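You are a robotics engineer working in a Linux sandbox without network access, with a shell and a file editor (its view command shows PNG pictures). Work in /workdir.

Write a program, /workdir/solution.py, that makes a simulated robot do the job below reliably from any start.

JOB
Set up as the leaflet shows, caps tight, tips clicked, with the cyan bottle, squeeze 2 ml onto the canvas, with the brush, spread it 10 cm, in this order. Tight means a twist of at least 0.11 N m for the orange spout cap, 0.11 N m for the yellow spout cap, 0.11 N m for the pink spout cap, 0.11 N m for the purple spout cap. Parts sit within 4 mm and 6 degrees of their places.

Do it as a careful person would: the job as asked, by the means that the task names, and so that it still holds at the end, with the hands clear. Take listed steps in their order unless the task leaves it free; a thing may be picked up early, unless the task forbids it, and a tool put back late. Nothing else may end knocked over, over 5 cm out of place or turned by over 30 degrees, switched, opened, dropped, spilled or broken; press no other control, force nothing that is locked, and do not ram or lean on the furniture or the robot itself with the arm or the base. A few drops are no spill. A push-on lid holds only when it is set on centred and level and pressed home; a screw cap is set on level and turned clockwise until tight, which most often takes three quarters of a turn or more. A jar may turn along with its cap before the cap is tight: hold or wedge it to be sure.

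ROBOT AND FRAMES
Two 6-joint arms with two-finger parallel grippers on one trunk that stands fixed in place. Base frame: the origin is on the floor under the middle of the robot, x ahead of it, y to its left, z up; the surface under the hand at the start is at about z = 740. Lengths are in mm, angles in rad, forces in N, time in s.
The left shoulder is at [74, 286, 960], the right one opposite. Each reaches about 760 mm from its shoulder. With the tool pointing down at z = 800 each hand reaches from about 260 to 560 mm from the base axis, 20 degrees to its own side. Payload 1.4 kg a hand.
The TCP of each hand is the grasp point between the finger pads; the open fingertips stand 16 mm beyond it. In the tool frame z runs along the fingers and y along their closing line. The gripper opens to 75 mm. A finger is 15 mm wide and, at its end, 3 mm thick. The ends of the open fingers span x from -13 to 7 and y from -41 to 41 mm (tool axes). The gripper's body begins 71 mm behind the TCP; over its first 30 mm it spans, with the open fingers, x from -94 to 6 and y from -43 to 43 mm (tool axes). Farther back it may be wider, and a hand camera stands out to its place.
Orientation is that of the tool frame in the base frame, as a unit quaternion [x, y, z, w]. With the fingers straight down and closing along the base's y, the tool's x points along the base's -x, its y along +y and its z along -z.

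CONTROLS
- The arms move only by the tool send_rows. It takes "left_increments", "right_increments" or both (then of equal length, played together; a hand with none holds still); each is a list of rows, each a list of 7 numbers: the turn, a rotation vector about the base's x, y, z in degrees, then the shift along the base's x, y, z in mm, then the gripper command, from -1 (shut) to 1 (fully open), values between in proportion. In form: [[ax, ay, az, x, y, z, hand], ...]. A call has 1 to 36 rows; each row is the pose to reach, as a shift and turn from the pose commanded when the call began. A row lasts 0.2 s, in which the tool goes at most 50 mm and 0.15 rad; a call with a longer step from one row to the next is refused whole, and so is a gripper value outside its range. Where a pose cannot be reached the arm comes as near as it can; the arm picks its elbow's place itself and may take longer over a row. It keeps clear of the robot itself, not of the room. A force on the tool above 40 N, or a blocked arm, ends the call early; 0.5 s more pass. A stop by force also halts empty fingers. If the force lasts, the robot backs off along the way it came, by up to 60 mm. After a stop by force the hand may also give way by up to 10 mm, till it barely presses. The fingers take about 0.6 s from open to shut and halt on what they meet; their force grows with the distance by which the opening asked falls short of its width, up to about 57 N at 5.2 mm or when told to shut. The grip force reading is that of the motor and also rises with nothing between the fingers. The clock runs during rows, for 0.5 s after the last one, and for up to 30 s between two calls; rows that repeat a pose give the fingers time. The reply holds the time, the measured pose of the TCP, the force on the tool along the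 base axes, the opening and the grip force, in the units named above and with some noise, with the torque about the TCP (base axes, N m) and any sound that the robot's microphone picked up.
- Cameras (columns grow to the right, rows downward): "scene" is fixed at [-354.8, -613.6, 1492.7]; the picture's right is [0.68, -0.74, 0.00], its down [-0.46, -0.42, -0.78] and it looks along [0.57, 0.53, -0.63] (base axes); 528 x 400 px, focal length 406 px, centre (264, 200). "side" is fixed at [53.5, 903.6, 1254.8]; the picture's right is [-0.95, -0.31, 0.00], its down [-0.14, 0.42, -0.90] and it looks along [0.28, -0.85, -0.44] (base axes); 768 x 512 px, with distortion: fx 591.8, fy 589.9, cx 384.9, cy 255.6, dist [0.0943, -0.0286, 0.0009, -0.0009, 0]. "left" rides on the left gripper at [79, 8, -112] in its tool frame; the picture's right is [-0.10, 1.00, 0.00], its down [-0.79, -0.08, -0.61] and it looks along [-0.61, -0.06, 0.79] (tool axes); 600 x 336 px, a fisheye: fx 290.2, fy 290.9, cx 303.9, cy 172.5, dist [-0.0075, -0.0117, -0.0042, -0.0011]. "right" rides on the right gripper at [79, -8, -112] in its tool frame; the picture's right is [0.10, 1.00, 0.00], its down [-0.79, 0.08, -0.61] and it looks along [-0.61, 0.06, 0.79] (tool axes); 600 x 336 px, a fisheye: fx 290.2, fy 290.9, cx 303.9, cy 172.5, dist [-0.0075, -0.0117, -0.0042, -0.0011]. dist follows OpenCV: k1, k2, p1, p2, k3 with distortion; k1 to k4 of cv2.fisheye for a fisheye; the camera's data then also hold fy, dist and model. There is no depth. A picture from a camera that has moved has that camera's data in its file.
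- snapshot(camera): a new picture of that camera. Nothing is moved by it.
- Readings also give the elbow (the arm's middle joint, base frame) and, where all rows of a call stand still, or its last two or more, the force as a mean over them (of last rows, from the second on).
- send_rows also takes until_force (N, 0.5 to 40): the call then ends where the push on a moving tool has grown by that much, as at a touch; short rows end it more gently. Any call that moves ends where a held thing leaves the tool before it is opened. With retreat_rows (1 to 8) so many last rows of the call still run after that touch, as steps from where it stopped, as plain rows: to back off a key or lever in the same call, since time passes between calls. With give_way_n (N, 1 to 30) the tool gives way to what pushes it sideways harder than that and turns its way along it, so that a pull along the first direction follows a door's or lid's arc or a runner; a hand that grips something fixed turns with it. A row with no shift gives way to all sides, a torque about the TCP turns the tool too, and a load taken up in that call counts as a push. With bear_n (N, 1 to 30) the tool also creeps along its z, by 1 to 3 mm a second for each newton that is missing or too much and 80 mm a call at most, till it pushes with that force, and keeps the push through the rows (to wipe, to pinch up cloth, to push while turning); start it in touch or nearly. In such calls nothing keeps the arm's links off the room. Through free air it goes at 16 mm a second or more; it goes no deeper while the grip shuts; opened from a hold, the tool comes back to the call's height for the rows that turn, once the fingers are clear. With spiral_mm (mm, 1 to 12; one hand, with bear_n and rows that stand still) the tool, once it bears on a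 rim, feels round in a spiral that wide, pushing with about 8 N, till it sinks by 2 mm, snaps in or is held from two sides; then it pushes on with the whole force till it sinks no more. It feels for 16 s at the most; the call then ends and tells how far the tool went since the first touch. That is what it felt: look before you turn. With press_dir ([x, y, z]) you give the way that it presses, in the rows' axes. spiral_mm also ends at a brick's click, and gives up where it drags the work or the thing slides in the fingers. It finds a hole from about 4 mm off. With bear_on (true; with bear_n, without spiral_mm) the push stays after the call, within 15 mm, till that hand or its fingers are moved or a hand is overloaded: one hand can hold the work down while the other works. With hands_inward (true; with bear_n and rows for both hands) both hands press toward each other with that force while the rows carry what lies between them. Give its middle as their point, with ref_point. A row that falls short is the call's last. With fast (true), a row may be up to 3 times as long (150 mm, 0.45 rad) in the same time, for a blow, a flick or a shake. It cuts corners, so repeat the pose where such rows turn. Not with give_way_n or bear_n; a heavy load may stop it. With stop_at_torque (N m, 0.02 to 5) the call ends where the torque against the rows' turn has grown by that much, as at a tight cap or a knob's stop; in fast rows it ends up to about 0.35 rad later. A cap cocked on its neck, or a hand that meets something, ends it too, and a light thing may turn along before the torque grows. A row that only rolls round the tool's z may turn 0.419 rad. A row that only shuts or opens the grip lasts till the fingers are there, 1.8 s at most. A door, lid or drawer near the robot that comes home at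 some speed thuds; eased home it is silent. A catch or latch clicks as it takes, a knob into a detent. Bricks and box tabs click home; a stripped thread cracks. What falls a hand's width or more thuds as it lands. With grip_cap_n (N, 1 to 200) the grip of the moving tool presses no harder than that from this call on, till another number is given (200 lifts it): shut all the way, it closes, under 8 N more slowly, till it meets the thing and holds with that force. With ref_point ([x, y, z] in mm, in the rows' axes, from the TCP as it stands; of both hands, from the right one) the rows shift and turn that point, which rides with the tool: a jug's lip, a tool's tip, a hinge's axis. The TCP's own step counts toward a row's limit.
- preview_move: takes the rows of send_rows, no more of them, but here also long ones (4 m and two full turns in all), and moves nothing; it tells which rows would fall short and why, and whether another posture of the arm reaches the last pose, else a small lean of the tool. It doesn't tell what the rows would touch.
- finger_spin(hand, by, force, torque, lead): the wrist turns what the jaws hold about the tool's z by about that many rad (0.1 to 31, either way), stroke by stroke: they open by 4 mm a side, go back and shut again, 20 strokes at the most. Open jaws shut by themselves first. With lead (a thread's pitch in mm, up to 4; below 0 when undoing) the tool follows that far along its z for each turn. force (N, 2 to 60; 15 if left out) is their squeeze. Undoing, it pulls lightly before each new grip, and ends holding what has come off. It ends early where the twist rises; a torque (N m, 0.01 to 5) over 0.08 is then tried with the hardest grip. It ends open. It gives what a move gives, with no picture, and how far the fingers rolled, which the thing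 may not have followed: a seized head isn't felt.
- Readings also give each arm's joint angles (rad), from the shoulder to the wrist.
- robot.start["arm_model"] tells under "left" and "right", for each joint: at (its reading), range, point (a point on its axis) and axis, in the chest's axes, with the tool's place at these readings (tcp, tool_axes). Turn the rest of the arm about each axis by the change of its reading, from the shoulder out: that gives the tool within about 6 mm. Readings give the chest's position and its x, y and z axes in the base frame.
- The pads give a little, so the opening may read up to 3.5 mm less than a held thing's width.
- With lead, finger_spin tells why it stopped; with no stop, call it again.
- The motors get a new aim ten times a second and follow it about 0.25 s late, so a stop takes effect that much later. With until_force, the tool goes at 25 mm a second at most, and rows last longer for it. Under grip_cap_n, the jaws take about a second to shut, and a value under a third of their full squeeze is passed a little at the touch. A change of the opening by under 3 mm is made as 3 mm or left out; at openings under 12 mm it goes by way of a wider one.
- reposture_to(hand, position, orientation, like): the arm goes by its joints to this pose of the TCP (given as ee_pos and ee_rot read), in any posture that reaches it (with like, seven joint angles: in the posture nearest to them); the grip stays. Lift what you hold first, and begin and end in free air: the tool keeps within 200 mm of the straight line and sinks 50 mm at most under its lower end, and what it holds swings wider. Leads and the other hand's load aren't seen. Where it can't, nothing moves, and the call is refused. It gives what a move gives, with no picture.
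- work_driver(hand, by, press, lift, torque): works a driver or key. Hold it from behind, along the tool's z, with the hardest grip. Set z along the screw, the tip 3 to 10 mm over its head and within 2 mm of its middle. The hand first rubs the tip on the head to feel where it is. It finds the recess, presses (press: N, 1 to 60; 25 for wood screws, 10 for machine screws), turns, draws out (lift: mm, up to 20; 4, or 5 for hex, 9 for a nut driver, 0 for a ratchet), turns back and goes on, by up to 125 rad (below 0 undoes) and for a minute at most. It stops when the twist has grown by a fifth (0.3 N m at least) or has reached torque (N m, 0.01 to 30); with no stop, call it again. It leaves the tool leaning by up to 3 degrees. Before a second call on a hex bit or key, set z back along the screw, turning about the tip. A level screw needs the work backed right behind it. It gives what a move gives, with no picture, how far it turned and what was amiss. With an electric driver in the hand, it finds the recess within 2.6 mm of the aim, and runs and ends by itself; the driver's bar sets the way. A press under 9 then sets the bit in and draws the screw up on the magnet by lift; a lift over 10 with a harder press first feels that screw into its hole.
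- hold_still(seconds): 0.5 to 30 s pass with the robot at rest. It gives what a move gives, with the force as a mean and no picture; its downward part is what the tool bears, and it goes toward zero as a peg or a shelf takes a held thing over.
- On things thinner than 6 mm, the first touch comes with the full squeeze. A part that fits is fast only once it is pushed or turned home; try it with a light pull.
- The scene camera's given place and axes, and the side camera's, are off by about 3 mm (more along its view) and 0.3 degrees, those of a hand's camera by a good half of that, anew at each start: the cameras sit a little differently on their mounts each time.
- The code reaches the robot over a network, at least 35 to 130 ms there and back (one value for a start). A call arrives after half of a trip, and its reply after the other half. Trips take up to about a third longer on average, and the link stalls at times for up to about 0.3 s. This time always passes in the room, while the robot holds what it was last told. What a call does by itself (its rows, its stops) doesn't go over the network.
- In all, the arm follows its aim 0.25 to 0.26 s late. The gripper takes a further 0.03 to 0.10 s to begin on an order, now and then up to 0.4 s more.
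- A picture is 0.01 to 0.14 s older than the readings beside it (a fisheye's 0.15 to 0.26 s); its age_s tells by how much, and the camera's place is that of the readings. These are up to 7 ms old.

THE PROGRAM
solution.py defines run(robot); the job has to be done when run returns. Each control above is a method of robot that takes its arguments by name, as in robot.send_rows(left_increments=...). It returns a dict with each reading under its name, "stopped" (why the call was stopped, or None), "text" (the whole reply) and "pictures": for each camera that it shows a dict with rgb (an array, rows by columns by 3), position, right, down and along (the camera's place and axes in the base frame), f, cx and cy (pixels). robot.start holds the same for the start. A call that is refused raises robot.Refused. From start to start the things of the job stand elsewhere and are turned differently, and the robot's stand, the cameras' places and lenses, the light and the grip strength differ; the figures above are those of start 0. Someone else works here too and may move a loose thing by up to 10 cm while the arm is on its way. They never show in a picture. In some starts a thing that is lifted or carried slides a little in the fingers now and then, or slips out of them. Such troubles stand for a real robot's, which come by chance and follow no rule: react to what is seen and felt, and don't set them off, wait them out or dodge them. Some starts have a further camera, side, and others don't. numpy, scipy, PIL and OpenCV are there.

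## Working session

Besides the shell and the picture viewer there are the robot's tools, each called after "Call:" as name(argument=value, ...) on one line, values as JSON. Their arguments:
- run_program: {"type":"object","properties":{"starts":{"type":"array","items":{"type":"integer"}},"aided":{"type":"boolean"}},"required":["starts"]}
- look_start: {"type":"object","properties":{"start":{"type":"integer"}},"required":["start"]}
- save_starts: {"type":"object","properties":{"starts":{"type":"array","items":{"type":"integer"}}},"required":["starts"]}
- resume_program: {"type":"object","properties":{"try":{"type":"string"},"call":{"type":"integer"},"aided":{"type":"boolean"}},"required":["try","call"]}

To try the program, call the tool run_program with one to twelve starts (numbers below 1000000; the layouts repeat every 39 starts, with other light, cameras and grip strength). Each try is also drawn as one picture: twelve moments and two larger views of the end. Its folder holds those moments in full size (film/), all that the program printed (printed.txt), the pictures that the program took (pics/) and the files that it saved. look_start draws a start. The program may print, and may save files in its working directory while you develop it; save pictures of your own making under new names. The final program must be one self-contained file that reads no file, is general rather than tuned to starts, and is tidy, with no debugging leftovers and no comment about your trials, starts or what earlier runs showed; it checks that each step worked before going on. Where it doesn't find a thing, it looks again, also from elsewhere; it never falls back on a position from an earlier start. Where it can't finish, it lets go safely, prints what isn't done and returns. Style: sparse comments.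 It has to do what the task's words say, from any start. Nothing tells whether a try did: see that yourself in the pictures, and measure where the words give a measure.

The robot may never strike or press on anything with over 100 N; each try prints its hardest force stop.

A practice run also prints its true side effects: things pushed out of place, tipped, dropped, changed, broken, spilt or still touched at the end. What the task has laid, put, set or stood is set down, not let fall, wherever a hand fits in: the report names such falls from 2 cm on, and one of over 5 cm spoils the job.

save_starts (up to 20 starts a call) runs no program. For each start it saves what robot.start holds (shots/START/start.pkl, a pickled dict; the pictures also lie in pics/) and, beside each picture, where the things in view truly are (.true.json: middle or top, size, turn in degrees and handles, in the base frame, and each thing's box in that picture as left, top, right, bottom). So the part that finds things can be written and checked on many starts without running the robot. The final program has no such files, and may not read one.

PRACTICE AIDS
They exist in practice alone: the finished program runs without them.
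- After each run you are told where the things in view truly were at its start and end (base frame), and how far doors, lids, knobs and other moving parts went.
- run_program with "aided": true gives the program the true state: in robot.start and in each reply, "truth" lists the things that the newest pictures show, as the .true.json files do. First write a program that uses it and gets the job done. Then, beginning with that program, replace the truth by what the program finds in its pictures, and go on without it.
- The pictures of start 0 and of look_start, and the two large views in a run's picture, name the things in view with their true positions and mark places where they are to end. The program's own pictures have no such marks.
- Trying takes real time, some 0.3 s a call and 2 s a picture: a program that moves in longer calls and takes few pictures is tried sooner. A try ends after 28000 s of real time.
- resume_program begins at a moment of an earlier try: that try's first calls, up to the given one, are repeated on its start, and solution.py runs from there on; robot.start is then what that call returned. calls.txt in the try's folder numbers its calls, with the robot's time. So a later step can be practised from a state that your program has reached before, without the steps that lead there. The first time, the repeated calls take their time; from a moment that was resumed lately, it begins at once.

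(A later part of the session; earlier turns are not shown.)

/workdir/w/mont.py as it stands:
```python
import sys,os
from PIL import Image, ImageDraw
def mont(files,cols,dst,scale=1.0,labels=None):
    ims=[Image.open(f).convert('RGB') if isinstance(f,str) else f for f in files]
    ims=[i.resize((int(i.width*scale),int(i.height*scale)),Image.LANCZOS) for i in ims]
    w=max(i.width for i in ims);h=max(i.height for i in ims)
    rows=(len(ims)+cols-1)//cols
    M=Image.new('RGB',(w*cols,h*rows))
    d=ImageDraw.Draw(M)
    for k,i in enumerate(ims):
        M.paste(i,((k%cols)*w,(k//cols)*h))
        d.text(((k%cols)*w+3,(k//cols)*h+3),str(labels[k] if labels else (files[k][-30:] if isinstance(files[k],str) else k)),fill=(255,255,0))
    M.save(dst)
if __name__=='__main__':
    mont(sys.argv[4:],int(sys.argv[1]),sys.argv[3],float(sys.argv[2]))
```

View /workdir/w/a.png

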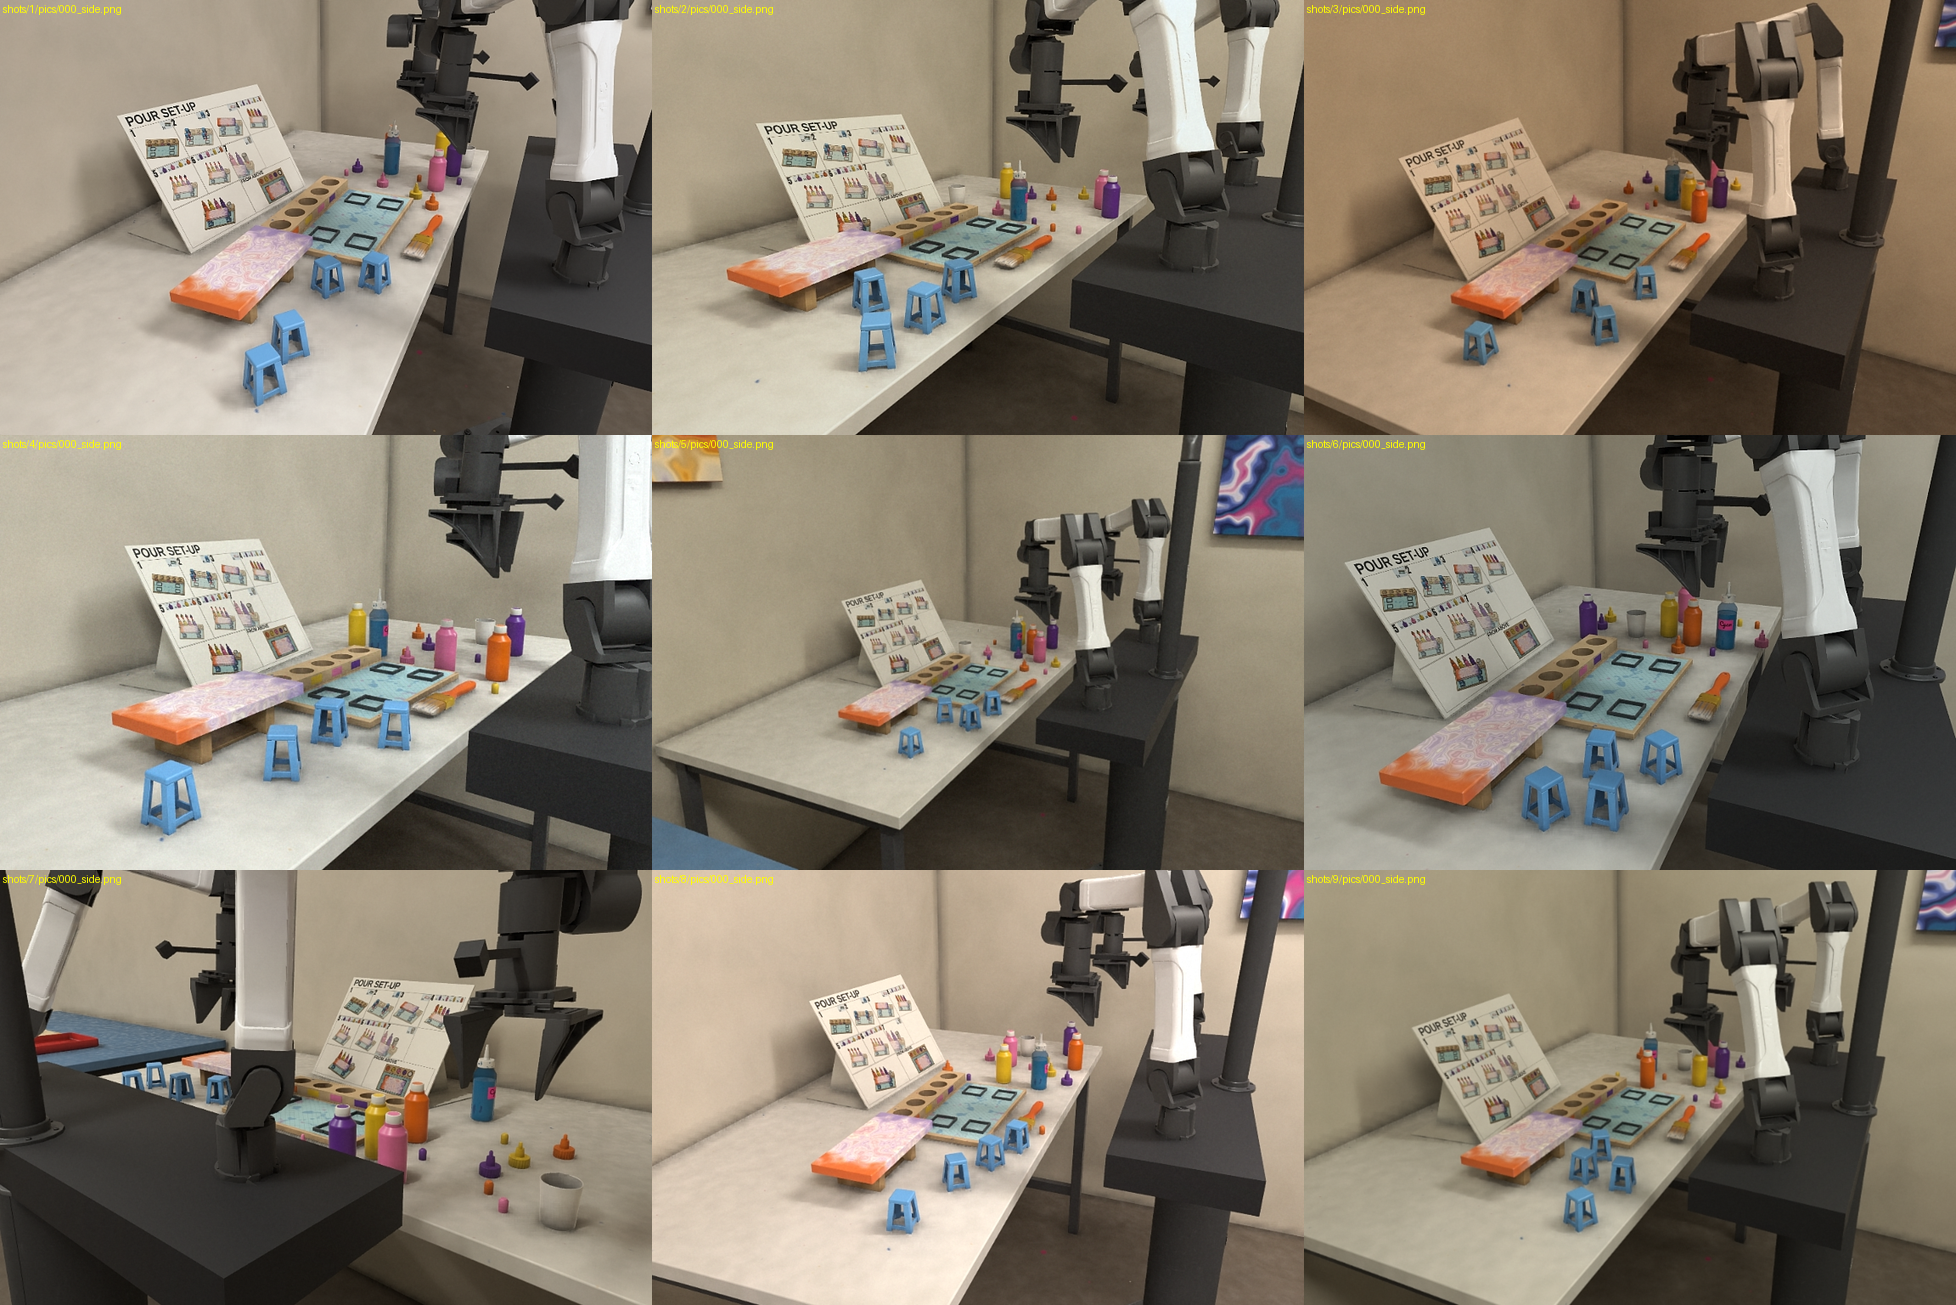

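View /workdir/w/b.png

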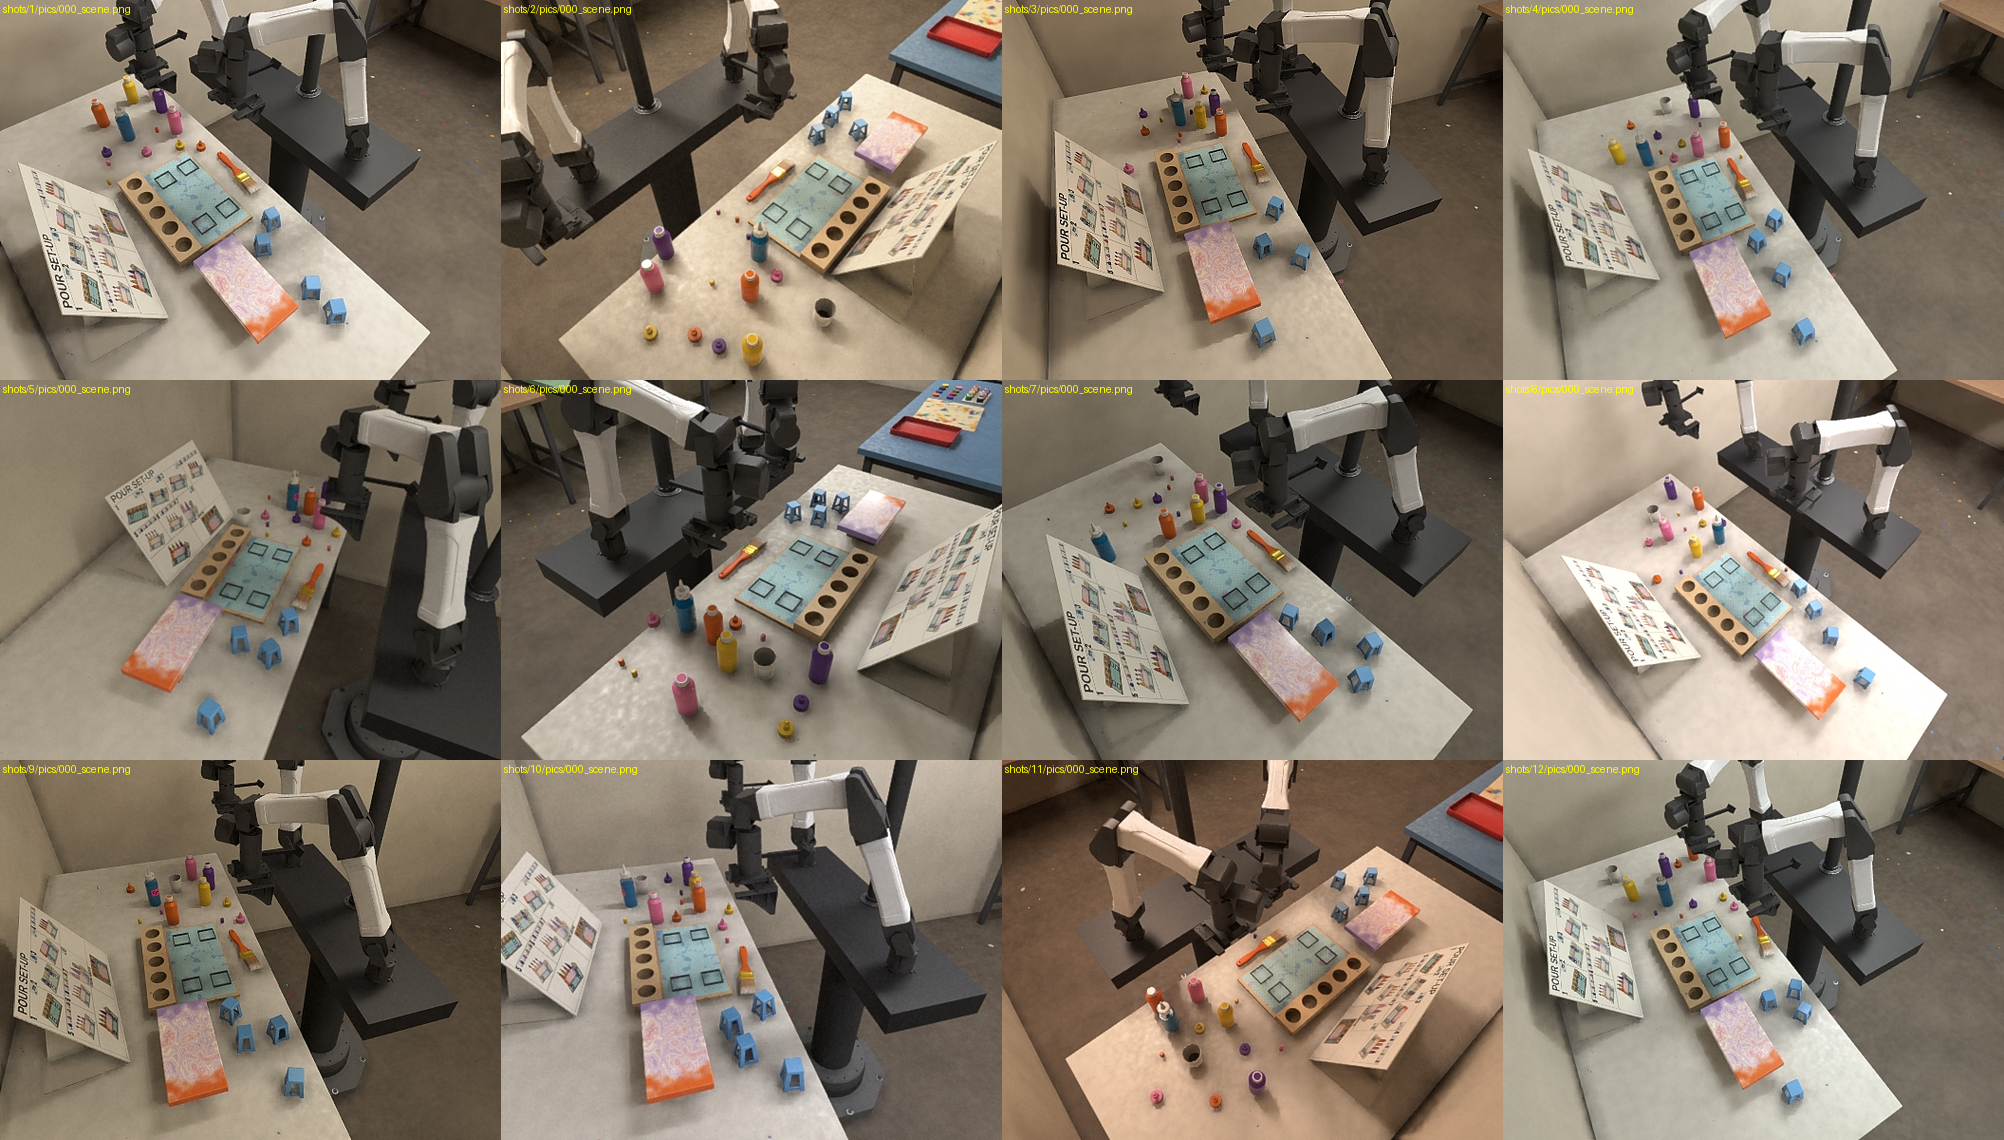

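```bash
cd /workdir; cat > w/truth.py <<'E'
import json,glob
import numpy as np
def truth(s):
    T={}
    for f in sorted(glob.glob(f'/workdir/shots/{s}/pics/*.true.json')):
        for t in json.load(open(f))['things']:
            T[(t['name'],tuple(t['centre']))]=t
    return list(T.values())
if __name__=='__main__':
    import collections
    A=collections.defaultdict(list)
    for s in range(39):
        T=truth(s)
        for t in T: A[t['name']].append(t['centre']+t['size']+[t['yaw'],t['tilt']])
        print(s,len(T))
    for k,v in A.items():
        v=np.array(v); print(k,len(v),v.min(0),v.max(0))
    print([t for t in truth(1) if set(t)-{'name','centre','size','yaw','tilt','foot_top_z','box'}])
E
python3 w/truth.py | tr '\n' ';' | sed 's/;\([a-z\[]\)/\n\1/g'
python3 - <<'E'
import sys; sys.path.insert(0,'w')
from mont import mont
mont([f'shots/{s}/pics/000_left.png' for s in range(1,13)],3,'w/a.png',1)
mont([f'shots/{s}/pics/000_right.png' for s in range(1,13)],3,'w/b.png',1)
import pickle
for s in range(0,39,3):
    d=pickle.load(open(f'shots/{s}/start.pkl','rb'))
    for c,p in d['pictures'].items(): print(s,c,p['rgb'].shape,p['f'],p.get('fy'),p['cx'],p['cy'],p.get('dist'),p.get('model'))
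E
```

```text
0 16;1 16;2 16;3 16;4 16;5 16;6 16;7 16;8 16;9 16;10 16;11 16;12 16;13 16;14 16;15 16;16 16;17 16;18 16;19 16;20 16;21 16;22 16;23 16;24 16;25 16;26 16;27 16;28 16;29 16;30 16;31 16;32 16;33 16;34 16;35 16;36 16;37 16;38 16
stool riser 156 [ 209.  195.  770.   45.   45.   60. -178.    0.] [510. 590. 770.  45.  45.  60. 171.   0.]
canvas 39 [460. 285. 799. 254. 127.  18. -90.   0.] [610. 485. 799. 254. 127.  18. -90.   0.]
short orange bottle 39 [ 227. -545.  795.   44.   44.  110. -174.    0.] [ 664. -129.  795.   44.   44.  110.  180.    0.]
short yellow bottle 39 [ 245. -558.  795.   44.   44.  110. -177.    0.] [ 748. -145.  795.   44.   44.  110.  172.    0.]
short pink bottle 39 [ 229. -550.  795.   44.   44.  110. -179.    0.] [ 679. -134.  795.   44.   44.  110.  175.    0.]
short purple bottle 39 [ 256. -502.  795.   44.   44.  110. -173.    0.] [ 728. -155.  795.   44.   44.  110.  179.    0.]
small drip cup 39 [ 306. -577.  770.   50.   50.   60. -179.    0.] [ 756. -165.  770.   50.   50.   60.  168.    0.]
orange spout cap 39 [ 219. -477.  760.   32.   32.   40. -176.    0.] [725. -96. 760.  32.  32.  40. 169.   0.]
orange spout tip 39 [ 187. -476.  749.   13.   13.   19. -165.    0.] [655. 152. 749.  13.  13.  19. 165.   0.]
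yellow spout cap 39 [ 236. -480.  760.   32.   32.   40. -176.    0.] [675. -80. 760.  32.  32.  40. 180.   0.]
yellow spout tip 38 [ 290. -531.  749.   13.   13.   19. -175.    0.] [675.  43. 749.  13.  13.  19. 177.   0.]
pink spout cap 39 [ 227. -506.  760.   32.   32.   40. -169.    0.] [786. -98. 760.  32.  32.  40. 160.   0.]
pink spout tip 37 [ 209. -508.  749.   13.   13.   19. -167.    0.] [711. 119. 749.  13.  13.  19. 175.   0.]
purple spout cap 3 [ 338. -533.  760.   32.   32.   40.  -41.    0.] [ 542. -188.  760.   32.   32.   40.  127.    0.]
[];0 scene (400, 528, 3) 405.6 None 264.0 200.0 None None
0 right (336, 600, 3) 290.2 290.9 303.9 172.5 [-0.0075 -0.0117 -0.0042 -0.0011] fisheye
0 left (336, 600, 3) 290.2 290.9 303.9 172.5 [-0.0075 -0.0117 -0.0042 -0.0011] fisheye
0 side (512, 768, 3) 591.8 589.9 384.9 255.6 [ 0.0943 -0.0286  0.0009 -0.0009  0.    ] radial
3 scene (400, 528, 3) 349.9 None 264.0 200.0 None None
3 right (336, 600, 3) 290.2 290.9 303.9 172.5 [-0.0075 -0.0117 -0.0042 -0.0011] fisheye
3 left (336, 600, 3) 290.2 290.9 303.9 172.5 [-0.0075 -0.0117 -0.0042 -0.0011] fisheye
3 side (512, 768, 3) 677.4 675.1 384.9 255.6 [ 0.0943 -0.0286  0.0009 -0.0009  0.    ] radial
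6 scene (400, 528, 3) 399.0 None 264.0 200.0 None None
6 right (336, 600, 3) 290.2 290.9 303.9 172.5 [-0.0075 -0.0117 -0.0042 -0.0011] fisheye
6 left (336, 600, 3) 290.2 290.9 303.9 172.5 [-0.0075 -0.0117 -0.0042 -0.0011] fisheye
6 side (512, 768, 3) 635.8 633.7 384.9 255.6 [ 0.0943 -0.0286  0.0009 -0.0009  0.    ] radial
9 scene (400, 528, 3) 385.1 None 264.0 200.0 None None
9 right (336, 600, 3) 290.2 290.9 303.9 172.5 [-0.0075 -0.0117 -0.0042 -0.0011] fisheye
9 left (336, 600, 3) 290.2 290.9 303.9 172.5 [-0.0075 -0.0117 -0.0042 -0.0011] fisheye
9 side (512, 768, 3) 677.4 675.1 384.9 255.6 [ 0.0943 -0.0286  0.0009 -0.0009  0.    ] radial
12 scene (400, 528, 3) 352.9 None 264.0 200.0 None None
12 right (336, 600, 3) 290.2 290.9 303.9 172.5 [-0.0075 -0.0117 -0.0042 -0.0011] fisheye
12 left (336, 600, 3) 290.2 290.9 303.9 172.5 [-0.0075 -0.0117 -0.0042 -0.0011] fisheye
12 side (512, 768, 3) 677.4 675.1 384.9 255.6 [ 0.0943 -0.0286  0.0009 -0.0009  0.    ] radial
15 scene (400, 528, 3) 549.5 None 264.0 200.0 None None
15 right (336, 600, 3) 290.2 290.9 303.9 172.5 [-0.0075 -0.0117 -0.0042 -0.0011] fisheye
15 left (336, 600, 3) 290.2 290.9 303.9 172.5 [-0.0075 -0.0117 -0.0042 -0.0011] fisheye
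15 side (512, 768, 3) 544.8 543.1 384.9 255.6 [ 0.0943 -0.0286  0.0009 -0.0009  0.    ] radial
18 scene (400, 528, 3) 549.5 None 264.0 200.0 None None
18 right (336, 600, 3) 290.2 290.9 303.9 172.5 [-0.0075 -0.0117 -0.0042 -0.0011] fisheye
18 left (336, 600, 3) 290.2 290.9 303.9 172.5 [-0.0075 -0.0117 -0.0042 -0.0011] fisheye
18 side (512, 768, 3) 654.0 651.9 384.9 255.6 [ 0.0943 -0.0286  0.0009 -0.0009  0.    ] radial
21 scene (400, 528, 3) 362.9 None 264.0 200.0 None None
21 right (336, 600, 3) 290.2 290.9 303.9 172.5 [-0.0075 -0.0117 -0.0042 -0.0011] fisheye
21 left (336, 600, 3) 290.2 290.9 303.9 172.5 [-0.0075 -0.0117 -0.0042 -0.0011] fisheye
21 side (512, 768, 3) 591.7 589.8 384.9 255.6 [ 0.0943 -0.0286  0.0009 -0.0009  0.    ] radial
24 scene (400, 528, 3) 364.6 None 264.0 200.0 None None
24 right (336, 600, 3) 290.2 290.9 303.9 172.5 [-0.0075 -0.0117 -0.0042 -0.0011] fisheye
24 left (336, 600, 3) 290.2 290.9 303.9 172.5 [-0.0075 -0.0117 -0.0042 -0.0011] fisheye
24 side (512, 768, 3) 677.4 675.1 384.9 255.6 [ 0.0943 -0.0286  0.0009 -0.0009  0.    ] radial
27 scene (400, 528, 3) 427.1 None 264.0 200.0 None None
27 right (336, 600, 3) 290.2 290.9 303.9 172.5 [-0.0075 -0.0117 -0.0042 -0.0011] fisheye
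27 left (336, 600, 3) 290.2 290.9 303.9 172.5 [-0.0075 -0.0117 -0.0042 -0.0011] fisheye
27 side (512, 768, 3) 664.2 662.0 384.9 255.6 [ 0.0943 -0.0286  0.0009 -0.0009  0.    ] radial
30 scene (400, 528, 3) 411.3 None 264.0 200.0 None None
30 right (336, 600, 3) 290.2 290.9 303.9 172.5 [-0.0075 -0.0117 -0.0042 -0.0011] fisheye
30 left (336, 600, 3) 290.2 290.9 303.9 172.5 [-0.0075 -0.0117 -0.0042 -0.0011] fisheye
30 side (512, 768, 3) 652.8 650.7 384.9 255.6 [ 0.0943 -0.0286  0.0009 -0.0009  0.    ] radial
33 scene (400, 528, 3) 353.5 None 264.0 200.0 None None
33 right (336, 600, 3) 290.2 290.9 303.9 172.5 [-0.0075 -0.0117 -0.0042 -0.0011] fisheye
33 left (336, 600, 3) 290.2 290.9 303.9 172.5 [-0.0075 -0.0117 -0.0042 -0.0011] fisheye
33 side (512, 768, 3) 677.4 675.1 384.9 255.6 [ 0.0943 -0.0286  0.0009 -0.0009  0.    ] radial
36 scene (400, 528, 3) 549.5 None 264.0 200.0 None None
36 right (336, 600, 3) 290.2 290.9 303.9 172.5 [-0.0075 -0.0117 -0.0042 -0.0011] fisheye
36 left (336, 600, 3) 290.2 290.9 303.9 172.5 [-0.0075 -0.0117 -0.0042 -0.0011] fisheye
36 side (512, 768, 3) 677.4 675.1 384.9 255.6 [ 0.0943 -0.0286  0.0009 -0.0009  0.    ] radial
```

View /workdir/w/a.png

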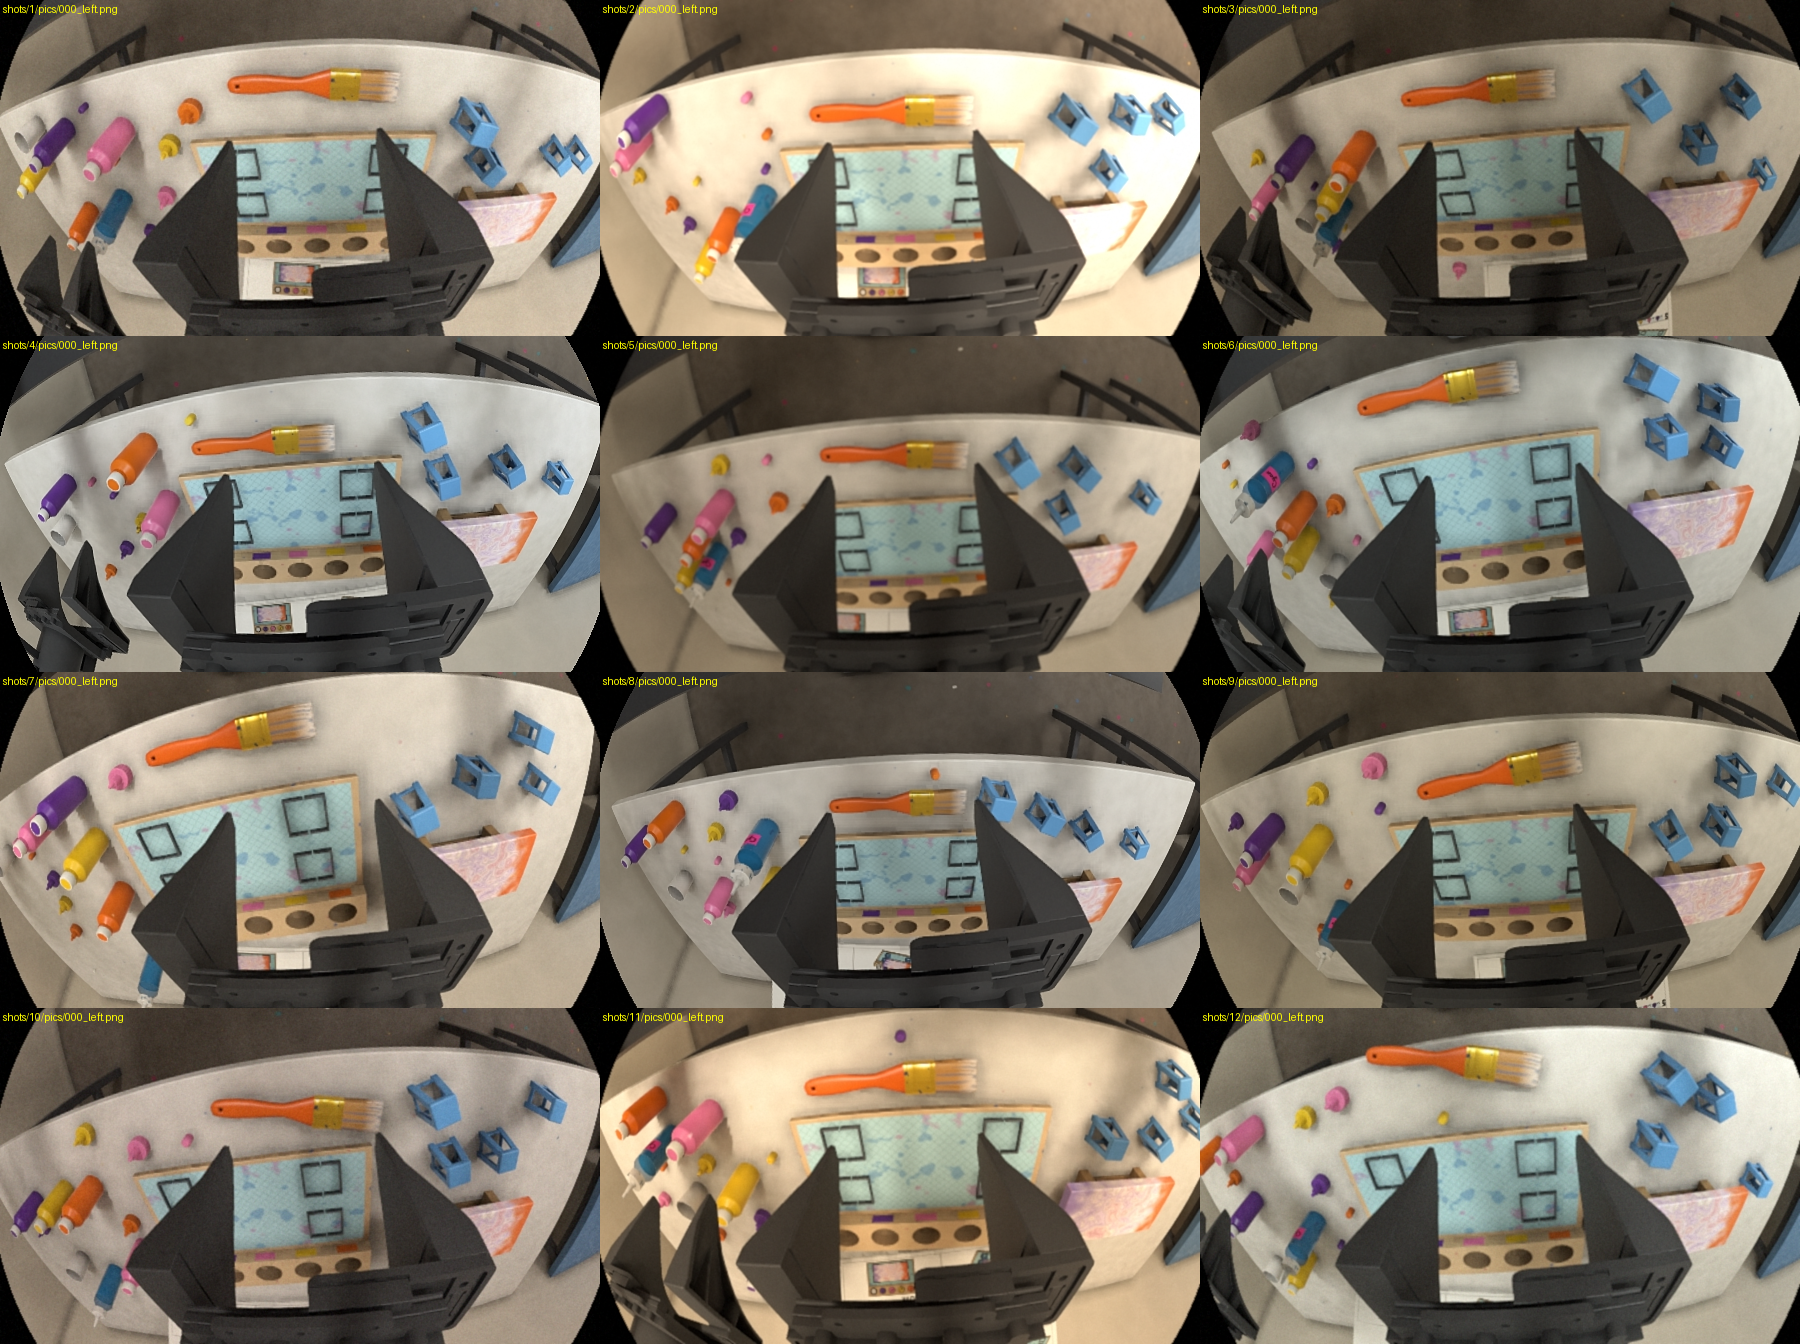

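View /workdir/w/b.png

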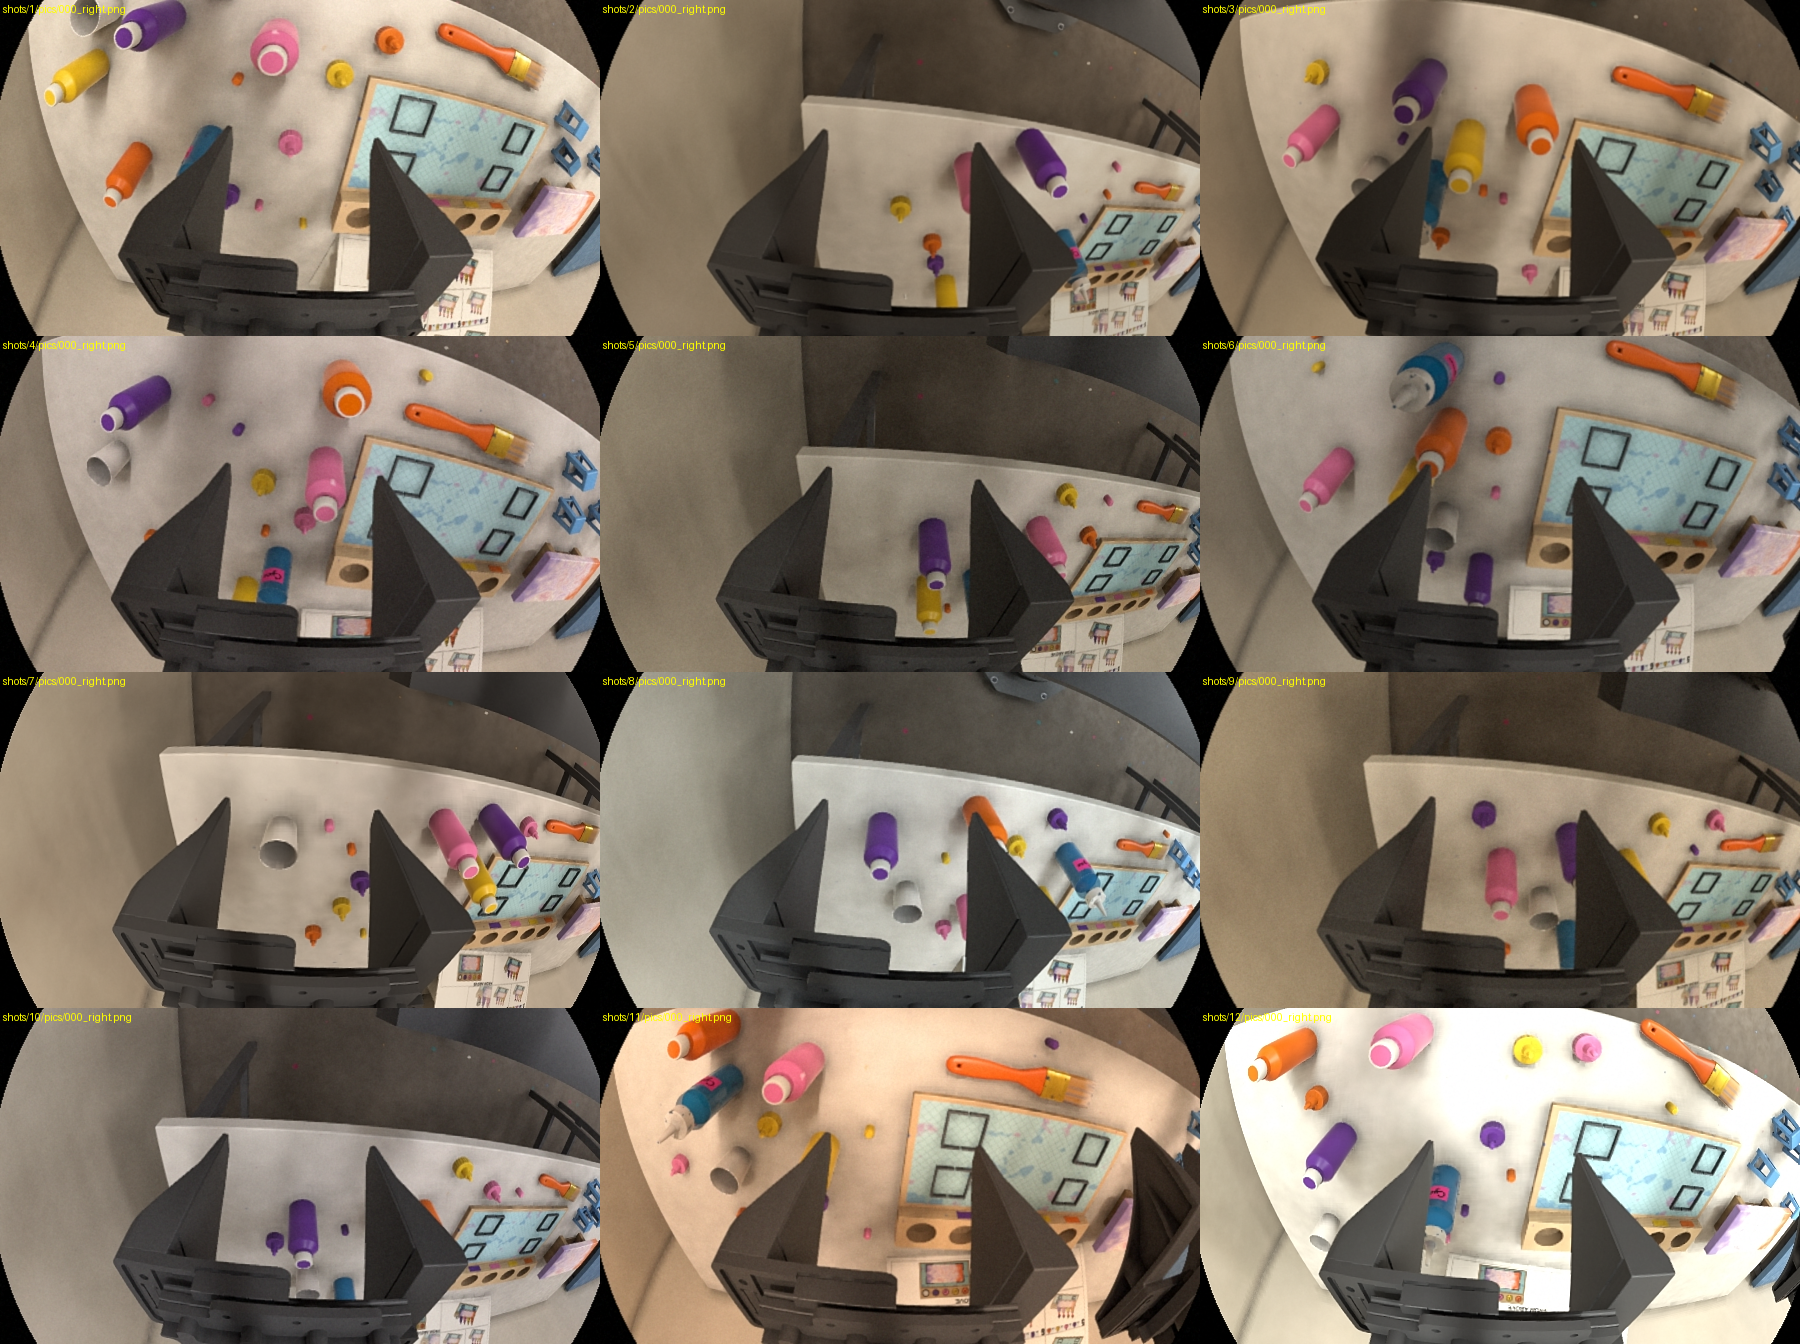

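```bash
cd /workdir; cat > w/geo.py <<'E'
import numpy as np, cv2, pickle, json
from scipy.spatial.transform import Rotation as Rot
def load(s): return pickle.load(open(f'/workdir/shots/{s}/start.pkl','rb'))
def camR(p): return np.array([p['right'],p['down'],p['along']],float).T
def proj_cam(p,X):
    X=np.asarray(X,float); x,y,z=X[...,0],X[...,1],X[...,2]
    f=p['f'];fy=p.get('fy') or f
    m=p.get('model')
    if m=='fisheye':
        r=np.hypot(x,y)+1e-12; th=np.arctan2(r,z); k=p['dist']; t2=th*th
        d=th*(1+t2*(k[0]+t2*(k[1]+t2*(k[2]+t2*k[3]))))
        u,v=x/r*d,y/r*d
    else:
        u,v=x/z,y/z
        if m=='radial':
            k=p['dist']; r2=u*u+v*v; g=1+r2*(k[0]+r2*(k[1]+r2*k[4]))
            u,v=u*g+2*k[2]*u*v+k[3]*(r2+2*u*u), v*g+k[2]*(r2+2*v*v)+2*k[3]*u*v
    return np.stack([f*u+p['cx'],fy*v+p['cy']],-1)
def proj(p,X): return proj_cam(p,(np.asarray(X,float)-np.asarray(p['position']))@camR(p))
def topview(p,z,x0,x1,y0,y1,res):
    xs=np.arange(x1,x0,-res); ys=np.arange(y1,y0,-res)
    X,Y=np.meshgrid(xs,ys,indexing='ij')
    uv=proj(p,np.stack([X,Y,np.full_like(X,z)],-1)).astype(np.float32)
    return cv2.remap(p['rgb'],uv[...,0],uv[...,1],cv2.INTER_CUBIC)
E
python3 - <<'E'
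import sys; sys.path.insert(0,'w')
from geo import *
from truth import truth
from mont import mont
from PIL import Image, ImageDraw
ims=[]
for s in [1,2,3,4,6,7,8,9,10,11,12,13,14,16,19,20]:
    d=load(s); im=Image.fromarray(topview(d['pictures']['scene'],745,100,900,-700,650,2.8))
    dr=ImageDraw.Draw(im)
    for x in range(100,900,100): dr.line([0,(900-x)/2.8,im.width,(900-x)/2.8],fill=(255,0,0) if x==500 else (90,90,90))
    for y in range(-600,700,100): dr.line([(650-y)/2.8,0,(650-y)/2.8,im.height],fill=(255,0,0) if y==0 else (90,90,90))
    ims.append(im)
mont(ims,4,'w/a.png',1,labels=[1,2,3,4,6,7,8,9,10,11,12,13,14,16,19,20])
for s in range(39):
    T=truth(s)
    c=[t['centre'][:2] for t in T if t['name']=='canvas'][0]
    far=[(t['name'].replace('short ','').replace('spout ',''),int(np.hypot(t['centre'][0]-60,abs(t['centre'][1])-300))) for t in T if t['name']!='canvas']
    print(s,c,[f'{a}:{b}' for a,b in far if b>490], 'near',min(b for a,b in far))
E
```

```text
0 [460.0, 335.0] [] near 181
1 [560.0, 385.0] ['orange bottle:506', 'yellow tip:613', 'pink tip:567'] near 292
2 [610.0, 435.0] ['orange bottle:533', 'yellow bottle:627', 'small drip cup:708', 'orange cap:506', 'pink cap:568'] near 283
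3 [560.0, 385.0] ['stool riser:521', 'orange cap:596', 'yellow tip:525', 'pink cap:706', 'pink tip:497'] near 287
4 [560.0, 385.0] ['yellow bottle:662', 'orange cap:595', 'orange tip:516', 'pink cap:493'] near 284
5 [610.0, 385.0] ['yellow bottle:529', 'small drip cup:627', 'orange tip:601', 'yellow tip:535', 'pink cap:563'] near 297
6 [510.0, 335.0] ['purple bottle:574', 'yellow cap:585'] near 174
7 [560.0, 335.0] ['orange cap:584', 'yellow tip:558'] near 277
8 [610.0, 435.0] ['stool riser:504', 'yellow bottle:498', 'pink bottle:502', 'small drip cup:493', 'orange cap:670', 'pink cap:578'] near 308
9 [560.0, 335.0] ['orange cap:633', 'yellow tip:587'] near 267
10 [610.0, 335.0] ['pink bottle:549', 'small drip cup:604', 'purple cap:531'] near 309
11 [510.0, 385.0] ['purple bottle:573', 'orange cap:538', 'pink tip:556'] near 214
12 [560.0, 385.0] ['stool riser:526', 'yellow bottle:577', 'small drip cup:633', 'pink tip:605'] near 262
13 [510.0, 335.0] ['pink bottle:626', 'pink cap:597', 'pink tip:584'] near 210
14 [560.0, 385.0] ['orange bottle:507', 'small drip cup:602', 'orange cap:539', 'orange tip:504'] near 290
15 [460.0, 385.0] ['orange cap:524'] near 173
16 [510.0, 435.0] ['yellow bottle:562'] near 223
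17 [610.0, 335.0] ['orange bottle:522', 'small drip cup:504', 'orange cap:670', 'orange tip:594', 'yellow tip:604', 'pink cap:631', 'pink tip:644'] near 293
18 [460.0, 335.0] ['orange bottle:491', 'orange cap:522', 'yellow tip:556'] near 177
19 [560.0, 335.0] ['orange cap:540', 'yellow tip:583', 'pink cap:599', 'pink tip:492'] near 253
20 [560.0, 435.0] ['purple bottle:599', 'small drip cup:615', 'orange cap:568', 'yellow tip:553'] near 276
21 [510.0, 435.0] ['orange cap:518', 'yellow tip:562'] near 222
22 [460.0, 385.0] ['orange cap:530'] near 192
23 [610.0, 285.0] ['orange bottle:567', 'orange cap:538', 'orange tip:502', 'yellow tip:532'] near 296
24 [610.0, 385.0] ['small drip cup:626', 'yellow tip:491', 'pink cap:553', 'pink tip:630'] near 308
25 [610.0, 335.0] ['orange bottle:642', 'yellow cap:618', 'pink cap:739', 'pink tip:609'] near 343
26 [510.0, 435.0] ['small drip cup:561', 'yellow cap:621', 'yellow tip:529'] near 226
27 [460.0, 435.0] ['yellow cap:552'] near 155
28 [560.0, 435.0] ['orange bottle:548', 'yellow bottle:653', 'orange cap:517', 'yellow tip:612', 'pink tip:681'] near 283
29 [560.0, 385.0] ['yellow bottle:537', 'purple bottle:617', 'orange cap:529', 'pink cap:689'] near 270
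30 [610.0, 335.0] ['purple bottle:675', 'small drip cup:595', 'yellow cap:552', 'pink cap:607'] near 335
31 [560.0, 385.0] ['yellow bottle:625', 'small drip cup:654', 'orange cap:553', 'pink tip:676'] near 233
32 [610.0, 385.0] ['orange bottle:522', 'orange cap:546'] near 299
33 [460.0, 335.0] ['orange cap:515'] near 210
34 [560.0, 385.0] ['orange cap:554'] near 254
35 [510.0, 285.0] ['small drip cup:503', 'pink tip:584'] near 184
36 [510.0, 485.0] ['orange bottle:565', 'small drip cup:530', 'pink cap:630', 'pink tip:520'] near 219
37 [610.0, 435.0] ['yellow bottle:610', 'purple bottle:507', 'small drip cup:565', 'pink tip:524'] near 310
38 [610.0, 435.0] ['orange bottle:526', 'yellow bottle:697', 'yellow tip:622', 'pink cap:609'] near 322
```

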